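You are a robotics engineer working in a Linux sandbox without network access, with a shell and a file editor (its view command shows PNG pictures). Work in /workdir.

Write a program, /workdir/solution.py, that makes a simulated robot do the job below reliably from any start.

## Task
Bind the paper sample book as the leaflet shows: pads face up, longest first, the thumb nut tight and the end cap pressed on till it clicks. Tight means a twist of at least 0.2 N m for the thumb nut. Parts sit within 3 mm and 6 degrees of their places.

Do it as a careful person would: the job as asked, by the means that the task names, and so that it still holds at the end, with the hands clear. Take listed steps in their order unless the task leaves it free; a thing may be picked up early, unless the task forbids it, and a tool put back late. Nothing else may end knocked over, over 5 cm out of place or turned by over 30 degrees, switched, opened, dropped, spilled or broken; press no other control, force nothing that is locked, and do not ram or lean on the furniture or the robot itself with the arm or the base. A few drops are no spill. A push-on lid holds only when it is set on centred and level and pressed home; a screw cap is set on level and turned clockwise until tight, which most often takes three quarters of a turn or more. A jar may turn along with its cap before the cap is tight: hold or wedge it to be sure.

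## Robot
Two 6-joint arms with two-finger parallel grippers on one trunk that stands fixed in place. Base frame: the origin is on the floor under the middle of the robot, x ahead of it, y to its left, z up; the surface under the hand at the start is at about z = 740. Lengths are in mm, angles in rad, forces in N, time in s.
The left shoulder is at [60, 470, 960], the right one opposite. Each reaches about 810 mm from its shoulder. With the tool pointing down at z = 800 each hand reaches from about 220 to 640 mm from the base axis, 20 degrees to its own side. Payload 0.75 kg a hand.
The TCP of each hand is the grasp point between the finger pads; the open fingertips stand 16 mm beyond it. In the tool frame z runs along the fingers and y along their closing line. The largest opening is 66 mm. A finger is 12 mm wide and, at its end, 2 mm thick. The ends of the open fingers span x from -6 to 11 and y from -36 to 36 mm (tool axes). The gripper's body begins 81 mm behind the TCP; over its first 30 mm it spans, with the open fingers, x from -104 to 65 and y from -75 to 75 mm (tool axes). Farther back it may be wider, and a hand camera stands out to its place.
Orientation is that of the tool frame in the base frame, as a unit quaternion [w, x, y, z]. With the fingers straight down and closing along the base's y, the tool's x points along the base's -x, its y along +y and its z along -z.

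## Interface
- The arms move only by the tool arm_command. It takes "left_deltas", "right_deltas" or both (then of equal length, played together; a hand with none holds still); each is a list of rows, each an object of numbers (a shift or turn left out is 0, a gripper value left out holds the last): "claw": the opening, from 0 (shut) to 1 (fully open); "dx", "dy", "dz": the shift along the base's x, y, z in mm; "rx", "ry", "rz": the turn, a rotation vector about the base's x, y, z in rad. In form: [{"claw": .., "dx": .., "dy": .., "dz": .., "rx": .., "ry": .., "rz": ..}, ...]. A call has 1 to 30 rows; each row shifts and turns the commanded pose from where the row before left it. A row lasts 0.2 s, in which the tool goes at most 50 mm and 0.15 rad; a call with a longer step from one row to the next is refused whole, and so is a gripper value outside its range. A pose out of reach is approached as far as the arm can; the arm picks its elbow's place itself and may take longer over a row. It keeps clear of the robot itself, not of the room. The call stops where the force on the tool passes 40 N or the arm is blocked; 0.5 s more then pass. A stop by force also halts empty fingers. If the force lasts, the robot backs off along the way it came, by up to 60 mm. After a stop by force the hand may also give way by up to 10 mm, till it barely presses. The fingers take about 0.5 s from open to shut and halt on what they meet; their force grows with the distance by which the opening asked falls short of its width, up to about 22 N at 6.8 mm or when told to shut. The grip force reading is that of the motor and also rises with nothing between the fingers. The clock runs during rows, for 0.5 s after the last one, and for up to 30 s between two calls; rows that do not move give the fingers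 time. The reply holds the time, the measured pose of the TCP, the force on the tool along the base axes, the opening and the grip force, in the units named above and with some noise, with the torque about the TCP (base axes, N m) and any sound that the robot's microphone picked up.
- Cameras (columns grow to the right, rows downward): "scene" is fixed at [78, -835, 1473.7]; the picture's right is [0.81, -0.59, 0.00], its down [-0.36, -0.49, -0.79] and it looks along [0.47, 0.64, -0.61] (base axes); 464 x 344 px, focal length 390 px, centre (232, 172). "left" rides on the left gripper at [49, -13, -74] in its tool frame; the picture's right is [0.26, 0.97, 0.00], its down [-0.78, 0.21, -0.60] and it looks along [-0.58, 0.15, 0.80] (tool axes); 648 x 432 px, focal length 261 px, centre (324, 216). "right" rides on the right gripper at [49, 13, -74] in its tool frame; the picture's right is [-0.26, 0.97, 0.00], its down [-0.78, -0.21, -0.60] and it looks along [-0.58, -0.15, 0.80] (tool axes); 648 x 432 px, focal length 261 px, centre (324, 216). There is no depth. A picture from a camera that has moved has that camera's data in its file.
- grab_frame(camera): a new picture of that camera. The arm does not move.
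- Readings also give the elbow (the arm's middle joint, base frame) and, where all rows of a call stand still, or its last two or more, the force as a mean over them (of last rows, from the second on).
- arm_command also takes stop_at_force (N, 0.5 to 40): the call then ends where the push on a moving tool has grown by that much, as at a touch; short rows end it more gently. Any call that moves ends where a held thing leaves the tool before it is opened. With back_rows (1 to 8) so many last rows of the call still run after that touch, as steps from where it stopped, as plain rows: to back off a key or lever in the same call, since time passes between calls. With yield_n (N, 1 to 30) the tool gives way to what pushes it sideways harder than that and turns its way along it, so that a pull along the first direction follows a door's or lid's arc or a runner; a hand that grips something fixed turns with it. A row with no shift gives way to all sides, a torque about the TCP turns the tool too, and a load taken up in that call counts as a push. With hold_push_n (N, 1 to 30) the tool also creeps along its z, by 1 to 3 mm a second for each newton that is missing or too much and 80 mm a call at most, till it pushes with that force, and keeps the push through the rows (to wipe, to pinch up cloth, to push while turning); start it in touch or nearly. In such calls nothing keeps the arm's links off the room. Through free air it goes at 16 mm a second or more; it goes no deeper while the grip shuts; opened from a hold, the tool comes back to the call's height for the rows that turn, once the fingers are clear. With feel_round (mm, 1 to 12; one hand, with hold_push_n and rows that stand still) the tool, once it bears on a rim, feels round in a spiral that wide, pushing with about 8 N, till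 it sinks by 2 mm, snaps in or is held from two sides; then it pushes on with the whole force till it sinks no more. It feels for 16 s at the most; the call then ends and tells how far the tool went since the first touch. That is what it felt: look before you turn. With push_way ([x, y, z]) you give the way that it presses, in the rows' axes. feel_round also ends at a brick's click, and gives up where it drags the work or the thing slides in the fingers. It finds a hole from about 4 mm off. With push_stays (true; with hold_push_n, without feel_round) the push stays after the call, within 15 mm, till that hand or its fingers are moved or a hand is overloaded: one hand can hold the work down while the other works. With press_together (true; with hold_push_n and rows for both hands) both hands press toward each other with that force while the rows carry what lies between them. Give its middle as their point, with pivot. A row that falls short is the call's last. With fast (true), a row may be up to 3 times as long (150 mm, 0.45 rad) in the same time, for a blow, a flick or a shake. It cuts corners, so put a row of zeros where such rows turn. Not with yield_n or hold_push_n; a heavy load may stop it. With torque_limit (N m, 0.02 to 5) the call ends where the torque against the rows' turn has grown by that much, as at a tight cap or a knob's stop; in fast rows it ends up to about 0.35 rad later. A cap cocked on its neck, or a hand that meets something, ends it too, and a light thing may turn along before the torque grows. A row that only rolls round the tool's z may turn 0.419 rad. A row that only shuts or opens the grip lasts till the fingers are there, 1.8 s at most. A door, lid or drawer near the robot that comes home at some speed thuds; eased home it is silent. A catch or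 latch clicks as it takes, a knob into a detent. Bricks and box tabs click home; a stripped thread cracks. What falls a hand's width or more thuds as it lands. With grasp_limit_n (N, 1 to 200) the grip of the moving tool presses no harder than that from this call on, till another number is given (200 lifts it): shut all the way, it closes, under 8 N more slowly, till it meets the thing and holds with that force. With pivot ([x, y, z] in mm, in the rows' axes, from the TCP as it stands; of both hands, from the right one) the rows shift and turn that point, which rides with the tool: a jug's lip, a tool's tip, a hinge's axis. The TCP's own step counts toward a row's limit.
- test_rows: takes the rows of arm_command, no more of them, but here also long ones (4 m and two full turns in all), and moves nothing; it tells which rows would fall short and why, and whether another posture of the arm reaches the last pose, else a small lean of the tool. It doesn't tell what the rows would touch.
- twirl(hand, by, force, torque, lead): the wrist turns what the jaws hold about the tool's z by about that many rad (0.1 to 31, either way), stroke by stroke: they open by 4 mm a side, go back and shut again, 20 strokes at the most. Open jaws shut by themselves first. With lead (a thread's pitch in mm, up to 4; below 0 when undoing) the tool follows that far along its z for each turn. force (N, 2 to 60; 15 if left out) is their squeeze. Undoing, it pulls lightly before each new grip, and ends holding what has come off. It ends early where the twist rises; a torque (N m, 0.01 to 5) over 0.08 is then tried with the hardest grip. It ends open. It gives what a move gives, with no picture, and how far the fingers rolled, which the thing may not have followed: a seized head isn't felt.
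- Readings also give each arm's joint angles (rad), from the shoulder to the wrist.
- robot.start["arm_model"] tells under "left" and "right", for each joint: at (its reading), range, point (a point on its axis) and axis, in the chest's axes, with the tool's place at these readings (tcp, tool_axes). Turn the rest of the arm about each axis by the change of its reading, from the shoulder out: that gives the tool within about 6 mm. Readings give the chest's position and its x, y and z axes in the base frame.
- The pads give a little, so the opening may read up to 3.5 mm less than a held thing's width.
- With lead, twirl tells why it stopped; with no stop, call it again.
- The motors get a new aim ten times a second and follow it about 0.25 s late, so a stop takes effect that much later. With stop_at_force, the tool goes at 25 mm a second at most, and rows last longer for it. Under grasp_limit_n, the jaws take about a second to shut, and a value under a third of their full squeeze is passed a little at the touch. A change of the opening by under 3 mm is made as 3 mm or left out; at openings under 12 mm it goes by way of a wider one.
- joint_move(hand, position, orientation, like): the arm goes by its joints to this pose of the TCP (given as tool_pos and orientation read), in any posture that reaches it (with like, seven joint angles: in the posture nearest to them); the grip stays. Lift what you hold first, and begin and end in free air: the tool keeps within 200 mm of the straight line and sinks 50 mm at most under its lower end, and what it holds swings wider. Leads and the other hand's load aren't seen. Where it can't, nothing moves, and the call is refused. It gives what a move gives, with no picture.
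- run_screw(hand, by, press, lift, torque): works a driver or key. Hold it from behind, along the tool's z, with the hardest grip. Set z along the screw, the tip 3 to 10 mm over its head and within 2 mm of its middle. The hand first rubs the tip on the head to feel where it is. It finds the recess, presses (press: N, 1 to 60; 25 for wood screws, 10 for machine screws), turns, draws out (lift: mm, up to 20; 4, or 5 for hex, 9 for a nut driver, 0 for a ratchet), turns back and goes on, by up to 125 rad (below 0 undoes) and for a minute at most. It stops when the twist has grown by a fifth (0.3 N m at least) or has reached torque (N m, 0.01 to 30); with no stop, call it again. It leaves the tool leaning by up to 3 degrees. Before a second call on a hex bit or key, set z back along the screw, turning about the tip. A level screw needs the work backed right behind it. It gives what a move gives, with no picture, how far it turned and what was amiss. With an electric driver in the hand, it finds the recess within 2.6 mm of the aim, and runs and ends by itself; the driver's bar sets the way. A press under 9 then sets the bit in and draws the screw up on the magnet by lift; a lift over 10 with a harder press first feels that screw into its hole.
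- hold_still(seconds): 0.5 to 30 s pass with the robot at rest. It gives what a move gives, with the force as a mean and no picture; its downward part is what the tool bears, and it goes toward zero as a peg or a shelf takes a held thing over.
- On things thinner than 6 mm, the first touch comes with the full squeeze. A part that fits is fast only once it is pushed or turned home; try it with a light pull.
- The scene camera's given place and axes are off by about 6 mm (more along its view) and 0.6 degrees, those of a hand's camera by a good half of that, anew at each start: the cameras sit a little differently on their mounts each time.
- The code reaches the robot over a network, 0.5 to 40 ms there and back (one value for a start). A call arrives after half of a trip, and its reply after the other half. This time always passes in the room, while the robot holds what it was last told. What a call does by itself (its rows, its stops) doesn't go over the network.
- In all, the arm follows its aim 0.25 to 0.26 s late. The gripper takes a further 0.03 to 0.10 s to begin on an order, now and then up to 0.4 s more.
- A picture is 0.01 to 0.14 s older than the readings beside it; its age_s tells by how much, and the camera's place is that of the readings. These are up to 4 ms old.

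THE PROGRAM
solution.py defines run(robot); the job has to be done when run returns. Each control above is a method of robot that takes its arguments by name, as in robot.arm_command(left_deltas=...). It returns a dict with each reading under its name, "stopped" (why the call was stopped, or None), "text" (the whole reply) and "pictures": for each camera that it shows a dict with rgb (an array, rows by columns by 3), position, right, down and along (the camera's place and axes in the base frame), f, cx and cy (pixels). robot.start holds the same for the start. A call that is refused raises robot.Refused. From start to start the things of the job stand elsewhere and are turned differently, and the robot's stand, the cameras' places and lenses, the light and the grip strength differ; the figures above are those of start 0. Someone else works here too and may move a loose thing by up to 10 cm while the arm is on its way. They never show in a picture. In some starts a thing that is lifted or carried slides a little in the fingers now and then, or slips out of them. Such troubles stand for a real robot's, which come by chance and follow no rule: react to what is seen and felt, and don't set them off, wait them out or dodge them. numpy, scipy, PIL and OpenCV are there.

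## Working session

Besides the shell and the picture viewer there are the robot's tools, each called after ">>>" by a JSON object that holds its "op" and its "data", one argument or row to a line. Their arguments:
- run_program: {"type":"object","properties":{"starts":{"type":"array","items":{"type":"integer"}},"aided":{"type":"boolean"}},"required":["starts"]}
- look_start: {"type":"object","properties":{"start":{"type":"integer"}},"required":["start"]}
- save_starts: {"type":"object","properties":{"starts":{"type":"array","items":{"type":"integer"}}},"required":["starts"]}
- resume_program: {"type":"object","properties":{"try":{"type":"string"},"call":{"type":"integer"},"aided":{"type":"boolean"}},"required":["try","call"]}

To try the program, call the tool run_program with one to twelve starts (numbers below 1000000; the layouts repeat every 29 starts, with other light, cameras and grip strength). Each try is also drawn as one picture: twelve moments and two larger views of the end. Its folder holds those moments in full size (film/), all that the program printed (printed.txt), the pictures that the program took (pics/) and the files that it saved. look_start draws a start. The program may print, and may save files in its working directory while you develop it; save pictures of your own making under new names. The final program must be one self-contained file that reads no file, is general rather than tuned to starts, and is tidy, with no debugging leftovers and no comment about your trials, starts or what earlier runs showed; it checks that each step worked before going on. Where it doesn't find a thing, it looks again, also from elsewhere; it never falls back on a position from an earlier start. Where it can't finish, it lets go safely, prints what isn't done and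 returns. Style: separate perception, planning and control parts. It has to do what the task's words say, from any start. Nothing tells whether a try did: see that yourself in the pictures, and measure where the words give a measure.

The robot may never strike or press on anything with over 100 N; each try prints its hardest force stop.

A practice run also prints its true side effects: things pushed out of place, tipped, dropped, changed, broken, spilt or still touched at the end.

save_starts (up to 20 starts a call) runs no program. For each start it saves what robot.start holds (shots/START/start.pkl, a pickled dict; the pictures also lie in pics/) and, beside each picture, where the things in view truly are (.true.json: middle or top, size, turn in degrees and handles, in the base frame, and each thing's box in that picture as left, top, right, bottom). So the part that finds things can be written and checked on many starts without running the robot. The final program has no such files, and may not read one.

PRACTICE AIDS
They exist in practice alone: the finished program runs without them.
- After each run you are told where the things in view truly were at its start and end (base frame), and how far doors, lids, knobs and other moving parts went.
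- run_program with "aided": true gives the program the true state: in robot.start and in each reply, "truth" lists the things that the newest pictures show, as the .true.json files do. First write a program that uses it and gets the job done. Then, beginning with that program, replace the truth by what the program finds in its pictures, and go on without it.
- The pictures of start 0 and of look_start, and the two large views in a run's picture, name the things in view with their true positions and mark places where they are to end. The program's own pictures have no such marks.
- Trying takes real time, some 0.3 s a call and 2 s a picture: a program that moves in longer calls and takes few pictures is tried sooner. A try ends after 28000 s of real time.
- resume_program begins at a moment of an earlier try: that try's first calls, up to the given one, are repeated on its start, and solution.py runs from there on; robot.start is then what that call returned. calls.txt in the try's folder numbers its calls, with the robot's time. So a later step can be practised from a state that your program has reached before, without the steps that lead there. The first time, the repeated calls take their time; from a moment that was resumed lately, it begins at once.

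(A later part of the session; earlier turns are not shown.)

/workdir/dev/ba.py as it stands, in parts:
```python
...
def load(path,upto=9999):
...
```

```bash
cd /workdir/dev && grep -A6 "BEFORE" ../runs/022_start17/notes.txt | cut -c1-330 | sed -n '1,22p;75,100p'; python3 - <<'E'
import pickle
L=pickle.load(open('/workdir/runs/021_start1/log.pkl','rb'))
for i,(n,k,r,_) in enumerate(L):
    if 'hold_push_n' in k: print(i,k['hold_push_n'],r['text'],r.keys())
E
```

```text
  78.7 #74   BEFORE [  3.63   1.64 101.28] [[ 572. -164.  797.   -6.    0.] [ 575. -163.  857.   -6.    0.]]
  94.2 #75   ! arm_command the right tool went since the first touch: [-4.9, -1.9, -77.4]
  94.2 #75   T white [ 575. -163.  857.   -6.    0.] -> [ 571. -165.  774.   -7.    6.]
  94.2 #76    grip True [ 0.46  0.36 -0.8  -0.74  3.6  -0.16] tip [ 0.43 -0.27  0.8 ]
  94.2 #76   < reached 96.00 True [-0.03  0.36 22.72 -2.07  4.85 -0.73]
  94.2 #76   AFTER True [-0.03  0.36 22.72] [[ 572. -164.  797.   -6.    0.] [ 571. -165.  774.   -7.    6.]]
  96.4 #77    T white [ 571. -165.  774.   -7.    6.] -> [ 568. -163.  865.   -6.    7.]
--
 101.7 #84   BEFORE [  0.22   2.55 100.41] [[ 572. -164.  797.   -6.    0.] [ 571. -162.  857.   -6.    0.]]
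 113.4 #85   ! arm_command the right tool went since the first touch: [-1.4, -3.6, -77.8]
 113.4 #85   T white [ 571. -162.  857.   -6.    0.] -> [ 571. -165.  780.   -6.    0.]
 113.4 #86    grip True [-0.03  0.14 -0.12 -0.01  0.33  0.03] tip [ 0.56 -0.3   0.74]
 113.4 #86   < reached 96.00 True [ 0.6   0.57 21.98  0.13 -0.13 -0.69]
 113.4 #86   AFTER True [ 0.6   0.57 21.98] [[ 572. -164.  797.   -6.    0.] [ 571. -165.  780.   -6.    0.]]
 115.8 #87    T white [ 571. -165.  780.   -6.    0.] -> [ 569. -161.  877.   -6.    0.]
--
 121.8 #95   BEFORE [ -1.73   0.92 100.31] [[ 572. -164.  797.   -6.    0.] [ 569. -164.  857.   -6.    1.]]
 132.1 #96   ! arm_command the right tool went since the first touch: [0.3, -0.8, -49.1]
 132.1 #96   T white [ 569. -164.  857.   -6.    1.] -> [ 571. -165.  777.   -6.    2.]
 132.1 #97    grip True [-0.05  0.15 -0.13 -0.03  0.37  0.04] tip [ 0.69 -0.3   0.59]
 132.1 #97   < reached 96.00 True [-0.36  0.35 21.17 -1.46  1.51 -0.29]
 132.1 #97   AFTER True [-0.36  0.35 21.17] [[ 572. -164.  797.   -6.    0.] [ 571. -165.  777.   -6.    2.]]
 320.6 #222  T thumb [ 498. -159.  861.  149.    1.] -> [ 498. -162.  841.  149.    0.]
 320.6 #223   grip True [ 0.05  0.05  0.03 -0.01  0.02 -0.  ] tip [-1.73 -1.51  3.95]
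 320.6 #223  < reached 96.00 True [ 0.45 -0.27 80.14  0.99 -0.61 -3.88]
 320.6 #223  AFTER True [ 0.45 -0.27 80.14] [[ 568. -167.  797.   -4.    0.] [ 498. -162.  841.  149.    0.]]
 322.2 #224   T stand [ 568. -167.  797.   -4.    0.] -> [ 566. -167.  797.   -4.    0.]
--
 328.6 #232  BEFORE [ -3.22  -0.94 100.96] [[ 566. -167.  797.   -4.    0.] [ 492. -164.  861.  149.    2.]]
 339.6 #233  ! arm_command the right tool went since the first touch: [3.4, 1.5, -14.3] stopped in row 3 (right hand): it sank and bears again, or is held from two sides; the commanded pose is now the measured one
 339.6 #233  T thumb [ 492. -164.  861.  149.    2.] -> [ 497. -162.  848.  149.    8.]
 339.6 #234   grip True [-0.65 -0.42  2.44  0.41 -0.52 -0.  ] tip [-1.15 -1.07  1.52]
 339.6 #234  < reached 96.00 True [-0.16  0.27 88.81  0.77 -1.45 -4.41]
 339.6 #234  AFTER True [-0.16  0.27 88.81] [[ 566. -167.  797.   -4.    0.] [ 497. -162.  848.  149.    8.]]
 341.0 #235   T thumb [ 497. -162.  848.  149.    8.] -> [ 500. -160.  889.  149.    9.]
--
 347.5 #243  BEFORE [  1.07  -1.55 102.7 ] [[ 566. -167.  797.   -4.    0.] [ 497. -164.  861.  149.    7.]]
 355.3 #244  ! arm_command the right tool went since the first touch: [-1.2, 1.7, -12.4] stopped in row 3 (right hand): it sank and bears again, or is held from two sides; the commanded pose is now the measured one
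 355.3 #244  T thumb [ 497. -164.  861.  149.    7.] -> [ 496. -162.  849.  149.    9.]
 355.3 #245   grip True [ 0.01  0.03  0.06  0.02 -0.03  0.  ] tip [-1.14 -1.13  1.45]
 355.3 #245  < reached 96.00 True [-0.26  0.14 89.94  1.64 -1.94 -4.4 ]
 355.3 #245  AFTER True [-0.26  0.14 89.94] [[ 566. -167.  797.   -4.    0.] [ 496. -162.  849.  149.    9.]]
 356.7 #246   T thumb [ 496. -162.  849.  149.    9.] -> [ 499. -161.  887.  149.   10.]
--
 365.3 #256  BEFORE [  2.2    2.21 103.11] [[ 566. -167.  797.   -4.    0.] [ 499. -160.  862.  149.    7.]]
 375.9 #257  ! arm_command the right tool went since the first touch: [-3.3, -4.1, -21.9] stopped in row 3 (right hand): it sank and bears again, or is held from two sides; the commanded pose is now the measured one
 375.9 #257  T thumb [ 499. -160.  862.  149.    7.] -> [ 496. -164.  841.  149.    0.]
 375.9 #258   grip True [ 0.15  0.17  0.08 -0.04  0.04  0.  ] tip [-1.27 -1.25  1.36]
636 10.0 time_s: 846.0
left_tool_pos: [291.4, 495.5, 1005.5]
left_orientation: [0.025, 0.009, 1.0, -0.005]
left_force: [0.7, -0.5, -0.7]
left_mean force: [0.16, 0.12, -0.05]
left_ft_torque: [0.01, 0.07, 0.01]
left_grip_width: 42.9
left_grasp_force: 0.0
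left_joint angles: [-0.122, -0.435, 0.0, 2.18, 0.016, 1.349, -0.145]
left_elbow: [-12.0, 461.1, 1257.1]
right_tool_pos: [528.3, -207.2, 861.6]
right_orientation: [0.006, -0.269, 0.963, -0.025]
right_force: [3.3, 1.4, 15.9]
right_mean force: [-0.83, -0.51, 14.11]
right_ft_torque: [-0.13, 0.48, -0.01]
right_grip_width: 13.7
right_grasp_force: 32.3
right_joint angles: [0.531, 0.747, 0.0, 1.089, -0.052, 1.307, -0.002]
right_elbow: [273.9, -345.0, 1140.0]
right joints allow a turn about the tool's z of: [2.967, -2.967]
chest position: [-0.2, 0.1, 959.8]
chest axes: [[1.0, 0.0, 0.0004], [0.0, 1.0, 0.0], [-0.0004, 0.0, 1.0]]
heard: snap dict_keys(['stopped', 'text', 'time_s', 'left_tool_pos', 'left_orientation', 'left_force', 'left_mean force', 'left_ft_torque', 'left_grip_width', 'left_grasp_force', 'left_joint angles', 'left_elbow', 'right_tool_pos', 'right_orientation', 'right_force', 'right_mean force', 'right_ft_torque', 'right_grip_width', 'right_grasp_force', 'right_joint angles', 'right_elbow', "right joints allow a turn about the tool's z of", 'chest position', 'chest axes', 'heard', 'truth', 'pictures'])
```

```bash
cd /workdir/dev && sed -n '/> screw_on/,$p' ../runs/021_start2/notes.txt | grep -v " T " | cut -c1-170 | awk 'NR<28 || NR>75' | head -110
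```

```text
 558.1 #483  > screw_on R thumb
 558.1 #483   > aim R
 560.9 #485    grip True [-0.15  0.02  0.14 -0.   -0.02 -0.  ] tip [ 4.43 -0.14  4.42]
 560.9 #485    < observe r stand sh0.47 sc1.00 sp0.07 mk0.74 (394.5,-86.0,753.8 y3.1 s0.0)
 560.9 #485   < aim True
 563.0 #486    < move R (394.1,-86.4,881.7 y-129.4 s0.9) [-0.95  0.64 -0.58  0.11  0.2  -0.13] [2.50 3.00 5.30]
 564.1 #487    turn [ 0.   0.   0.  -5.8 -0.2 -0.6] err [-0.  -0.4  0.7 -1.   0.2  0.8] [ 0.03 -0.3   0.01]
 564.1 #487   < line_up [   1.04    0.71  107.47    1.14    0.56 -132.13]
 565.9 #488   turn [ 0.  23.3  0.   0.   0.   0. ] err [ 0.2 -1.1 -1.1 -0.2  1.4 -0. ] [0.   0.14 0.88]
 565.9 #489    grip True [ 0.   -0.05  0.03  0.01  0.02 -0.  ] tip [ 4.43 -0.09  4.39]
 565.9 #489   < reached 95.50 True [  -0.22   -0.33   96.52   -0.33    0.11 -132.11]
 570.1 #490   < roll -2.36 True -2.35 0.01 23.30
 571.7 #491   < move R (396.5,-85.8,852.2 y5.3 s0.0) [ 1.01 -0.74  1.68 -0.21 -0.25  0.  ] [-0.10 -0.40 3.80]
 584.2 #493   < roll 4.71 True 2.35 0.06 22.90
 593.2 #496   < roll -4.71 True -2.34 -0.04 44.00
 593.2 #497   nut sh1.00 sc0.46 sp0.15 mk0.00 (-0.5,-0.2,79.8 y93.1 s0.5) (-0.7,0.4,15.7 y-91.4 s0.8)
 594.5 #498   < move R (395.3,-84.9,852.9 y4.9 s0.0) [ 0.99  1.41  2.9   0.08 -0.35 -0.27] [2.00 0.80 -8.60]
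 594.5 #499   nut sh1.00 sc0.43 sp0.13 mk0.00 (-0.4,0.2,79.8 y93.1 s0.5) (-1.9,3.2,22.6 y-91.6 s0.2)
 595.7 #500   < move R (395.3,-84.9,852.9 y4.4 s0.0) [ 1.2   1.86  2.72  0.27 -0.37  0.09] [14.60 16.70 -3.40]
 595.7 #501   nut sh1.00 sc0.57 sp0.14 mk0.00 (-0.4,-0.2,79.8 y93.1 s0.5) (-2.1,3.4,22.5 y-91.7 s0.1)
 597.0 #502   < move R (394.2,-86.2,854.1 y4.3 s0.0) [ 0.09 -0.46  1.27  0.17 -0.27  0.05] [14.80 17.60 -2.00]
 598.4 #503   < set_opening R 0.00 22.90
 606.5 #505   < roll 4.69 True 2.35 0.09 22.90
 615.6 #508   < roll -4.71 True -2.36 0.00 44.00
 615.6 #509   nut sh1.00 sc0.44 sp0.19 mk0.00 (-0.8,-1.8,79.5 y-175.8 s0.2) (0.3,0.9,24.9 y178.3 s0.3)
 616.8 #510   < move R (394.0,-88.0,854.1 y5.6 s0.0) [ 0.48 -0.46 -1.32  0.14 -0.06  0.02] [-5.80 -5.00 2.20]
 616.8 #511   nut sh1.00 sc0.54 sp0.16 mk0.00 (-0.8,-1.8,78.9 y-175.8 s0.2) (0.0,-0.2,20.3 y178.3 s0.3)
 750.0 #573   < roll 0.03 True -2.22 0.30 22.90
 750.0 #573   twist -2.22 0.30
 751.0 #574   < roll 0.03 True -2.19 0.26 22.90
 751.0 #574   twist -2.19 0.26
 751.9 #575   < roll 0.03 True -2.16 0.37 22.90
 751.9 #575   twist -2.16 0.37
 751.9 #575   checkpoint tight
 754.5 #578   < move R (387.4,-87.9,897.0 y-6.1 s0.3) [ 1.62  3.19 11.44  0.88 -1.14  1.28] [-0.30 -0.60 -9.00]
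 754.5 #578   > check_seat R thumb
 754.5 #578    > inspect R stand
 756.9 #581     < observe r stand sh0.49 sc1.00 sp0.04 mk0.94 (391.7,-86.9,753.8 y3.3 s0.0)
 756.9 #581    < inspect pic
 756.9 #581   < check_seat True
 756.9 #581  < screw_on True
 756.9 #581 checkpoint end
 756.9 #581 > bind end
 756.9 #581  > pick end route[right c9.6 x-4 lean-23 turn-30 w15 (380.0,-264.0,740.0 y-60.0 s0.0)]
 756.9 #581   > inspect R end (590.7,-171.3,759.1 y-146.2 s22.9)
 758.7 #583    < observe r end sh1.00 sc1.00 sp0.04 mk0.89 (595.0,-168.5,739.6 y60.9 s0.0)
 758.7 #583   < inspect pic
 761.5 #585   < observe r end sh1.00 sc0.88 sp0.04 mk0.58 (595.0,-168.6,739.5 y60.8 s0.0)
 764.0 #587   < move R (586.1,-173.9,772.0 y-149.2 s22.9) [-1.32 -0.74 -3.12 -0.16  0.48 -0.05] [-17.10 -9.50 5.60]
 765.1 #588   < move R (588.4,-172.5,765.5 y-149.2 s22.9) [-0.98  0.52 -0.66 -0.24  0.17 -0.01] [-16.40 -10.00 4.70]
 766.5 #589   < move R (590.8,-171.1,759.1 y-149.2 s22.9) [-0.48 -0.96  0.17  0.08  0.34  0.03] [-16.40 -9.00 5.60]
 767.5 #590   < set_opening R 0.00 13.70
 769.0 #591   < move R (591.8,-171.4,794.8 y-149.1 s22.9) [-0.73 -0.73 -3.03 -0.11  0.53  0.05] [1.50 0.90 -9.00]
 769.0 #592   grip False [0. 0. 0. 0. 0. 0.] tip [-0.36  0.2   5.05]
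 769.0 #592  < pick route[right c7.6 x-4 lean-23 turn-30 w15 (380.0,-264.0,740.0 y-60.0 s0.0)]
 769.0 #592  > put_down R (380.0,-264.0,740.0 y-60.0 s0.0)
 772.6 #595   grip False [0. 0. 0. 0. 0. 0.] tip [-0.36  0.2   5.05]
 774.1 #596   < move R (380.0,-259.9,770.3 y90.1 s22.9) [ 1.45  1.78  1.94  0.6  -0.28 -0.02] [-6.40 -7.30 5.40]
 775.4 #597   < move R (380.0,-259.9,760.6 y90.1 s22.9) [-0.31  0.84  0.7   0.28  0.18 -0.04] [-3.30 -3.20 6.30]
 777.9 #599   < move R (379.5,-242.3,801.4 y90.2 s22.8) [ 1.08  1.96  1.66  0.46 -0.38 -0.06] [-0.90 -2.30 -8.70]
 777.9 #599  > pick end route[right c0.3 x0 lean0 turn30 w15 ]
 777.9 #599   > inspect R end (379.7,-263.2,758.8 y150.0 s0.3)
 780.8 #602    < observe r end sh1.00 sc1.00 sp0.09 mk0.75 (379.2,-264.2,740.0 y-60.0 s0.0)
 780.8 #602   < inspect pic
 782.2 #604   < observe r end sh1.00 sc1.00 sp0.11 mk0.71 (379.2,-264.1,740.0 y-59.9 s0.0)
 784.7 #606   < move R (379.2,-264.1,771.8 y150.1 s0.0) [-0.8  -0.61 -0.06 -0.05  0.1   0.14] [0.30 -0.10 5.30]
 785.9 #607   < move R (379.2,-264.1,764.8 y150.1 s0.0) [-0.53 -0.06 -0.55 -0.15  0.03  0.1 ] [-8.10 -6.70 6.00]
 787.2 #608   < move R (379.2,-264.1,757.8 y150.1 s0.0) [-0.26 -0.03  0.6   0.18  0.21 -0.29] [-6.40 -2.30 5.80]
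 788.2 #609   < set_opening R 0.00 14.10
 789.8 #610   < move R (380.2,-263.7,793.2 y149.9 s0.3) [ 1.52  0.91  3.01  0.   -0.39 -0.28] [-1.10 -1.00 -10.30]
 789.8 #611   grip True [ 0.47  0.23 -1.28  0.13 -0.1  -0.  ] tip [-2.02 -1.13  4.02]
 789.8 #611  < pick route[right c-1.7 x0 lean0 turn30 w15 ]
 789.8 #611  > press_on R end
 789.8 #611   > aim R
 792.7 #614    grip True [-0.04 -0.06 -0.06  0.01 -0.02 -0.  ] tip [-1.97 -1.07  4.09]
 792.7 #614    < observe r stand sh0.55 sc1.00 sp0.03 mk0.63 (390.8,-86.6,753.8 y3.4 s0.0)
 792.7 #614   < aim True
 794.2 #615    < move R (391.8,-85.4,881.4 y-129.1 s0.9) [-0.08 -0.35 -0.34 -0.19 -0.13 -0.19] [14.00 19.00 -1.30]
 794.2 #615   < line_up [  1.04   0.7  107.67   0.24  -1.11  17.47]
 795.9 #616   turn [ 0.  23.7  0.   0.   0.   0. ] err [-0.8  0.6  5.3  2.5 -6.7 -1. ] [-0.2  -0.14 -1.82]
 795.9 #617    grip True [ 0.06  0.01  0.02 -0.   -0.    0.  ] tip [-2.03 -1.08  4.07]
 795.9 #617   < reached 95.50 True [-0.84 -0.52 93.56 -0.37 -0.   17.54]
 797.2 #618   turn [0. 5. 0. 0. 0. 0.] err [ 0.6 -3.7  0.9 -1.3 -2.8  1.7] [0.35 0.52 1.62]
 800.1 #619    ! arm_command heard: snap
 800.1 #619   < press 10.00 (390.6,-86.6,864.6 y-129.1 s0.4) [-9.90 -11.60 14.50] snap
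 802.6 #621   < move R (390.3,-86.9,899.7 y-129.2 s1.4) [ 2.23  2.19 -4.67  0.43 -0.07 -0.15] [-1.20 -1.00 -8.90]
 802.6 #621   > check_seat R end
 802.6 #621    > inspect R stand
 804.7 #624     < observe r stand sh0.73 sc0.99 sp0.06 mk0.96 (390.4,-86.9,753.8 y3.4 s0.0)
 804.7 #624    < inspect pic
 804.7 #624   < check_seat True
 804.7 #624  < press_on True
```

```bash
cd /workdir/dev && awk '{n=substr($2,2)+0} (n>=94 && n<=104) || (n>=140 && n<=143) || (n>=385 && n<=406)' ../runs/021_start17/notes.txt | cut -c1-190; echo; awk '{n=substr($2,2)+0} (n>=164 && n<=170)' ../runs/021_start1/notes.txt | cut -c1-190;  awk '{n=substr($2,2)+0} (n>=207 && n<=212)' ../runs/021_start2/notes.txt | cut -c1-190; ls ../runs/021_start17; cat ../runs/021_start17/*.txt | head -0
```

```text
 100.8 #94    < move R (663.1,-401.2,776.2 y76.6 s22.9) [-0.31  0.78  0.54 -0.1  -0.07  0.04] [-9.40 -0.40 4.30]
 102.1 #95    < move R (663.7,-398.6,769.8 y76.6 s22.9) [-1.46  0.35 -1.31 -0.07  0.23 -0.02] [-24.50 -0.70 4.90]
 103.5 #96     T pink [ 658. -394.  755.  -94.    0.] -> [ 658. -392.  756.  -99.    0.]
 103.5 #96    < set_opening R 0.00 47.90
 105.0 #97     T pink [ 658. -392.  756.  -99.    0.] -> [ 655. -392.  755. -101.    1.]
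 105.0 #97    < move R (663.5,-397.7,803.1 y76.5 s23.0) [-2.94 -0.53 -9.13 -0.07  1.06  0.12] [-1.10 0.00 -7.90]
 105.0 #98    grip True [ 0.11  0.46 11.4  -0.46  8.49  0.22] tip [63.86 -0.72 -1.91]
 105.0 #98   < pick route[right c12.8 x72 lean23 turn-10 w48 (364.2,-199.9,740.0 y120.0 s0.0)]
 105.0 #98   > put_down R (364.2,-199.9,740.0 y120.0 s0.0)
 105.9 #99    ! joint_move stopped (right hand): the held thing left the tool; the commanded pose is now the measured one
 105.9 #99    > lose R
 107.0 #100  > pick pink route[right c16.6 x6 lean-23 turn170 w48 (364.2,-199.9,740.0 y120.0 s0.0)]
 107.0 #100   > inspect R pink (676.6,-335.4,757.9 y-112.8 s22.9)
 111.7 #103    < observe r pink sh0.73 sc0.69 sp0.07 mk1.00 (675.3,-325.5,753.4 y-101.5 s3.4)
 111.7 #103   < inspect pic
 154.9 #140   < set_opening R 0.00 47.30
 156.5 #141    T pink [ 303. -146.  744.   90.    0.] -> [ 303. -145.  779.   90.    0.]
 156.5 #141   < move R (310.4,-203.0,791.5 y-89.4 s0.4) [ 0.34  0.47  0.44  0.02 -0.04 -0.19] [-1.40 -0.80 -10.50]
 156.5 #142   grip True [ 3.03  0.08  1.03 -0.25  0.01  0.82] tip [ 1.04 -0.05 -0.07]
 156.5 #142  < pick route[right c0.2 x6 lean0 turn-0 w48 ]
 156.5 #142  > thread R pink
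 156.5 #142   > aim R
 157.8 #143    T pink [ 303. -145.  779.   90.    0.] -> [ 305. -145.  878.   90.    1.]
 422.7 #385   REFUSED joint_move it found no way there; nothing moved
 425.1 #386   T red [575. 212. 821. -87.   1.] -> [471.  64. 794. 122.  33.]
 427.5 #387   T red [471.  64. 794. 122.  33.] -> [328. -77. 815. -29.   2.]
 428.3 #388   T red [328. -77. 815. -29.   2.] -> [327. -79. 774. -30.   1.]
 428.3 #389   grip True [ 1.05 -0.16 -5.12  1.03  0.33  0.5 ] tip [26.66  0.05  7.44]
 429.7 #390    T red [327. -79. 774. -30.   1.] -> [326. -77. 754. -30.   0.]
 429.7 #390   < move L (325.4,-67.8,770.7 y-29.9 s23.3) [-0.45  0.27  1.49  0.08  0.06 -0.12] [0.30 -5.80 3.00]
 431.0 #391    T red [326. -77. 754. -30.   0.] -> [327. -77. 744. -30.   0.]
 431.0 #391   < move L (325.4,-67.8,761.0 y-29.9 s23.3) [ 0.33  0.23  0.66 -0.14  0.14  0.08] [-5.40 12.90 6.00]
 434.3 #393   < move L (310.5,-57.9,802.8 y-29.8 s23.1) [ 0.78  0.67 -4.58  0.47  0.13 -0.08] [8.40 -20.60 -7.80]
 434.3 #393  > pick red route[right c1.5 x3 lean-11 turn-0 w48 ]
 436.6 #394   > inspect R red (312.2,-60.2,758.3 y150.1 s11.4)
 438.7 #396    < observe r red sh0.97 sc1.00 sp0.01 mk1.00 (310.7,-59.0,740.0 y-29.9 s0.0)
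 438.7 #396   < inspect pic
 440.2 #398   < observe r red sh1.00 sc1.00 sp0.01 mk1.00 (310.9,-59.3,740.0 y-29.8 s0.0)
 441.7 #399   < move R (310.9,-59.3,771.1 y150.2 s11.5) [ 1.58  1.35  1.12  0.26 -0.28 -0.05] [1.60 3.70 5.10]
 443.0 #400   < move R (312.1,-60.0,764.2 y150.2 s11.5) [-0.47  0.37  1.24  0.08  0.23 -0.02] [1.00 4.50 4.70]
 444.4 #401   < move R (313.3,-60.7,757.4 y150.2 s11.5) [-0.14 -0.25  0.06 -0.04 -0.13  0.04] [1.20 3.40 4.40]
 445.8 #402   < set_opening R 0.00 47.30
 447.9 #403    ! arm_command stopped in row 5 (right hand): the held thing left the tool; the commanded pose is now the measured one
 447.9 #403    T red [327. -77. 743. -30.   0.] -> [321. -72. 743. -30.   0.]
 447.9 #403   < move R (313.1,-61.2,792.0 y150.3 s11.6) [ 0.22  1.33  1.54  0.44 -0.13  0.2 ] [1.90 3.70 1.30]
 450.1 #405   < move R (305.6,-56.2,801.5 y150.2 s11.5) [ 2.06  5.15 10.67  1.29 -0.66  0.39] [1.00 -2.00 -8.50]
 450.1 #405  > pick red route[right c1.5 x3 lean-11 turn-0 w48 ]
 450.1 #405   > inspect R red (313.3,-60.7,757.4 y150.2 s11.5)

 190.2 #164   < move L (597.0,96.9,777.8 y-74.6 s34.4) [ 0.69  0.23 -1.94  0.33  0.06 -0.11] [-24.50 12.90 4.50]
 191.4 #165   < move L (598.1,93.0,772.0 y-74.6 s34.4) [-0.01 -0.54  3.48 -0.19 -0.18  0.09] [-11.80 6.40 4.00]
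 192.7 #166   < move L (599.1,89.2,766.2 y-74.6 s34.4) [-1.45  0.27 -0.68  0.17  0.3  -0.26] [-25.10 13.10 5.20]
 194.2 #167    T blue [605.  28. 755. -84.   0.] -> [615.  25. 756. -74.   2.]
 194.2 #167   < set_opening L 0.00 47.20
 195.7 #168    T blue [615.  25. 756. -74.   2.] -> [612.  24. 781. -74.   2.]
 195.7 #168   < move L (598.0,89.0,800.3 y-74.9 s34.3) [-2.89  0.08 -9.5   0.38  0.64 -0.21] [14.10 -8.30 -7.90]
 195.7 #169   grip True [ 5.86  0.06  0.31 -0.35 -0.21  0.47] tip [-2.36 -0.07  1.46]
 195.7 #169  < pick route[left c12.8 x-7 lean34 turn-170 w48 (308.0,5.5,740.0 y-90.0 s0.0)]
 195.7 #169  > put_down L (308.0,5.5,740.0 y-90.0 s0.0)
 196.7 #170   T blue [612.  24. 781. -74.   2.] -> [608.  25. 817. -74.   3.]
 236.1 #207   < move R (307.3,114.8,764.3 y-90.2 s24.2) [-0.08 -1.93 -0.49 -0.12  0.33 -0.15] [-10.00 -21.50 7.20]
 237.4 #208   < move R (307.3,117.6,757.9 y-90.2 s24.2) [ 0.13 -0.94 -0.22 -0.27 -0.08 -0.25] [-12.60 -24.60 6.50]
 239.0 #209   < set_opening R 0.00 47.40
 240.6 #210    T blue [307. 183. 744.  91.   0.] -> [305. 180. 765.  91.   1.]
 240.6 #210   < move R (306.9,117.7,792.7 y-89.8 s24.1) [ -2.32  -2.99 -12.53  -1.21   0.41   0.13] [-0.60 -0.70 -8.80]
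 240.6 #211   grip True [ 4.28 -0.02  0.04 -0.23  1.42  0.52] tip [-0.88  0.04  2.28]
 240.6 #211  < pick route[right c0.9 x-0 lean-23 turn-0 w48 ]
 240.6 #211  > thread R blue
 240.6 #211   > aim R
 241.9 #212    T blue [305. 180. 765.  91.   1.] -> [305. 180. 861.  91.   2.]
calls.txt
cp_blue.pkl
cp_clamp.pkl
cp_cover.pkl
cp_cream.pkl
cp_green.pkl
cp_orange.pkl
cp_pink.pkl
cp_purple.pkl
cp_red.pkl
cp_thumb.pkl
cp_white.pkl
cp_yellow.pkl
film
film.png
log.pkl
moves.pkl
notes.txt
pics
printed.txt
solution.py
```

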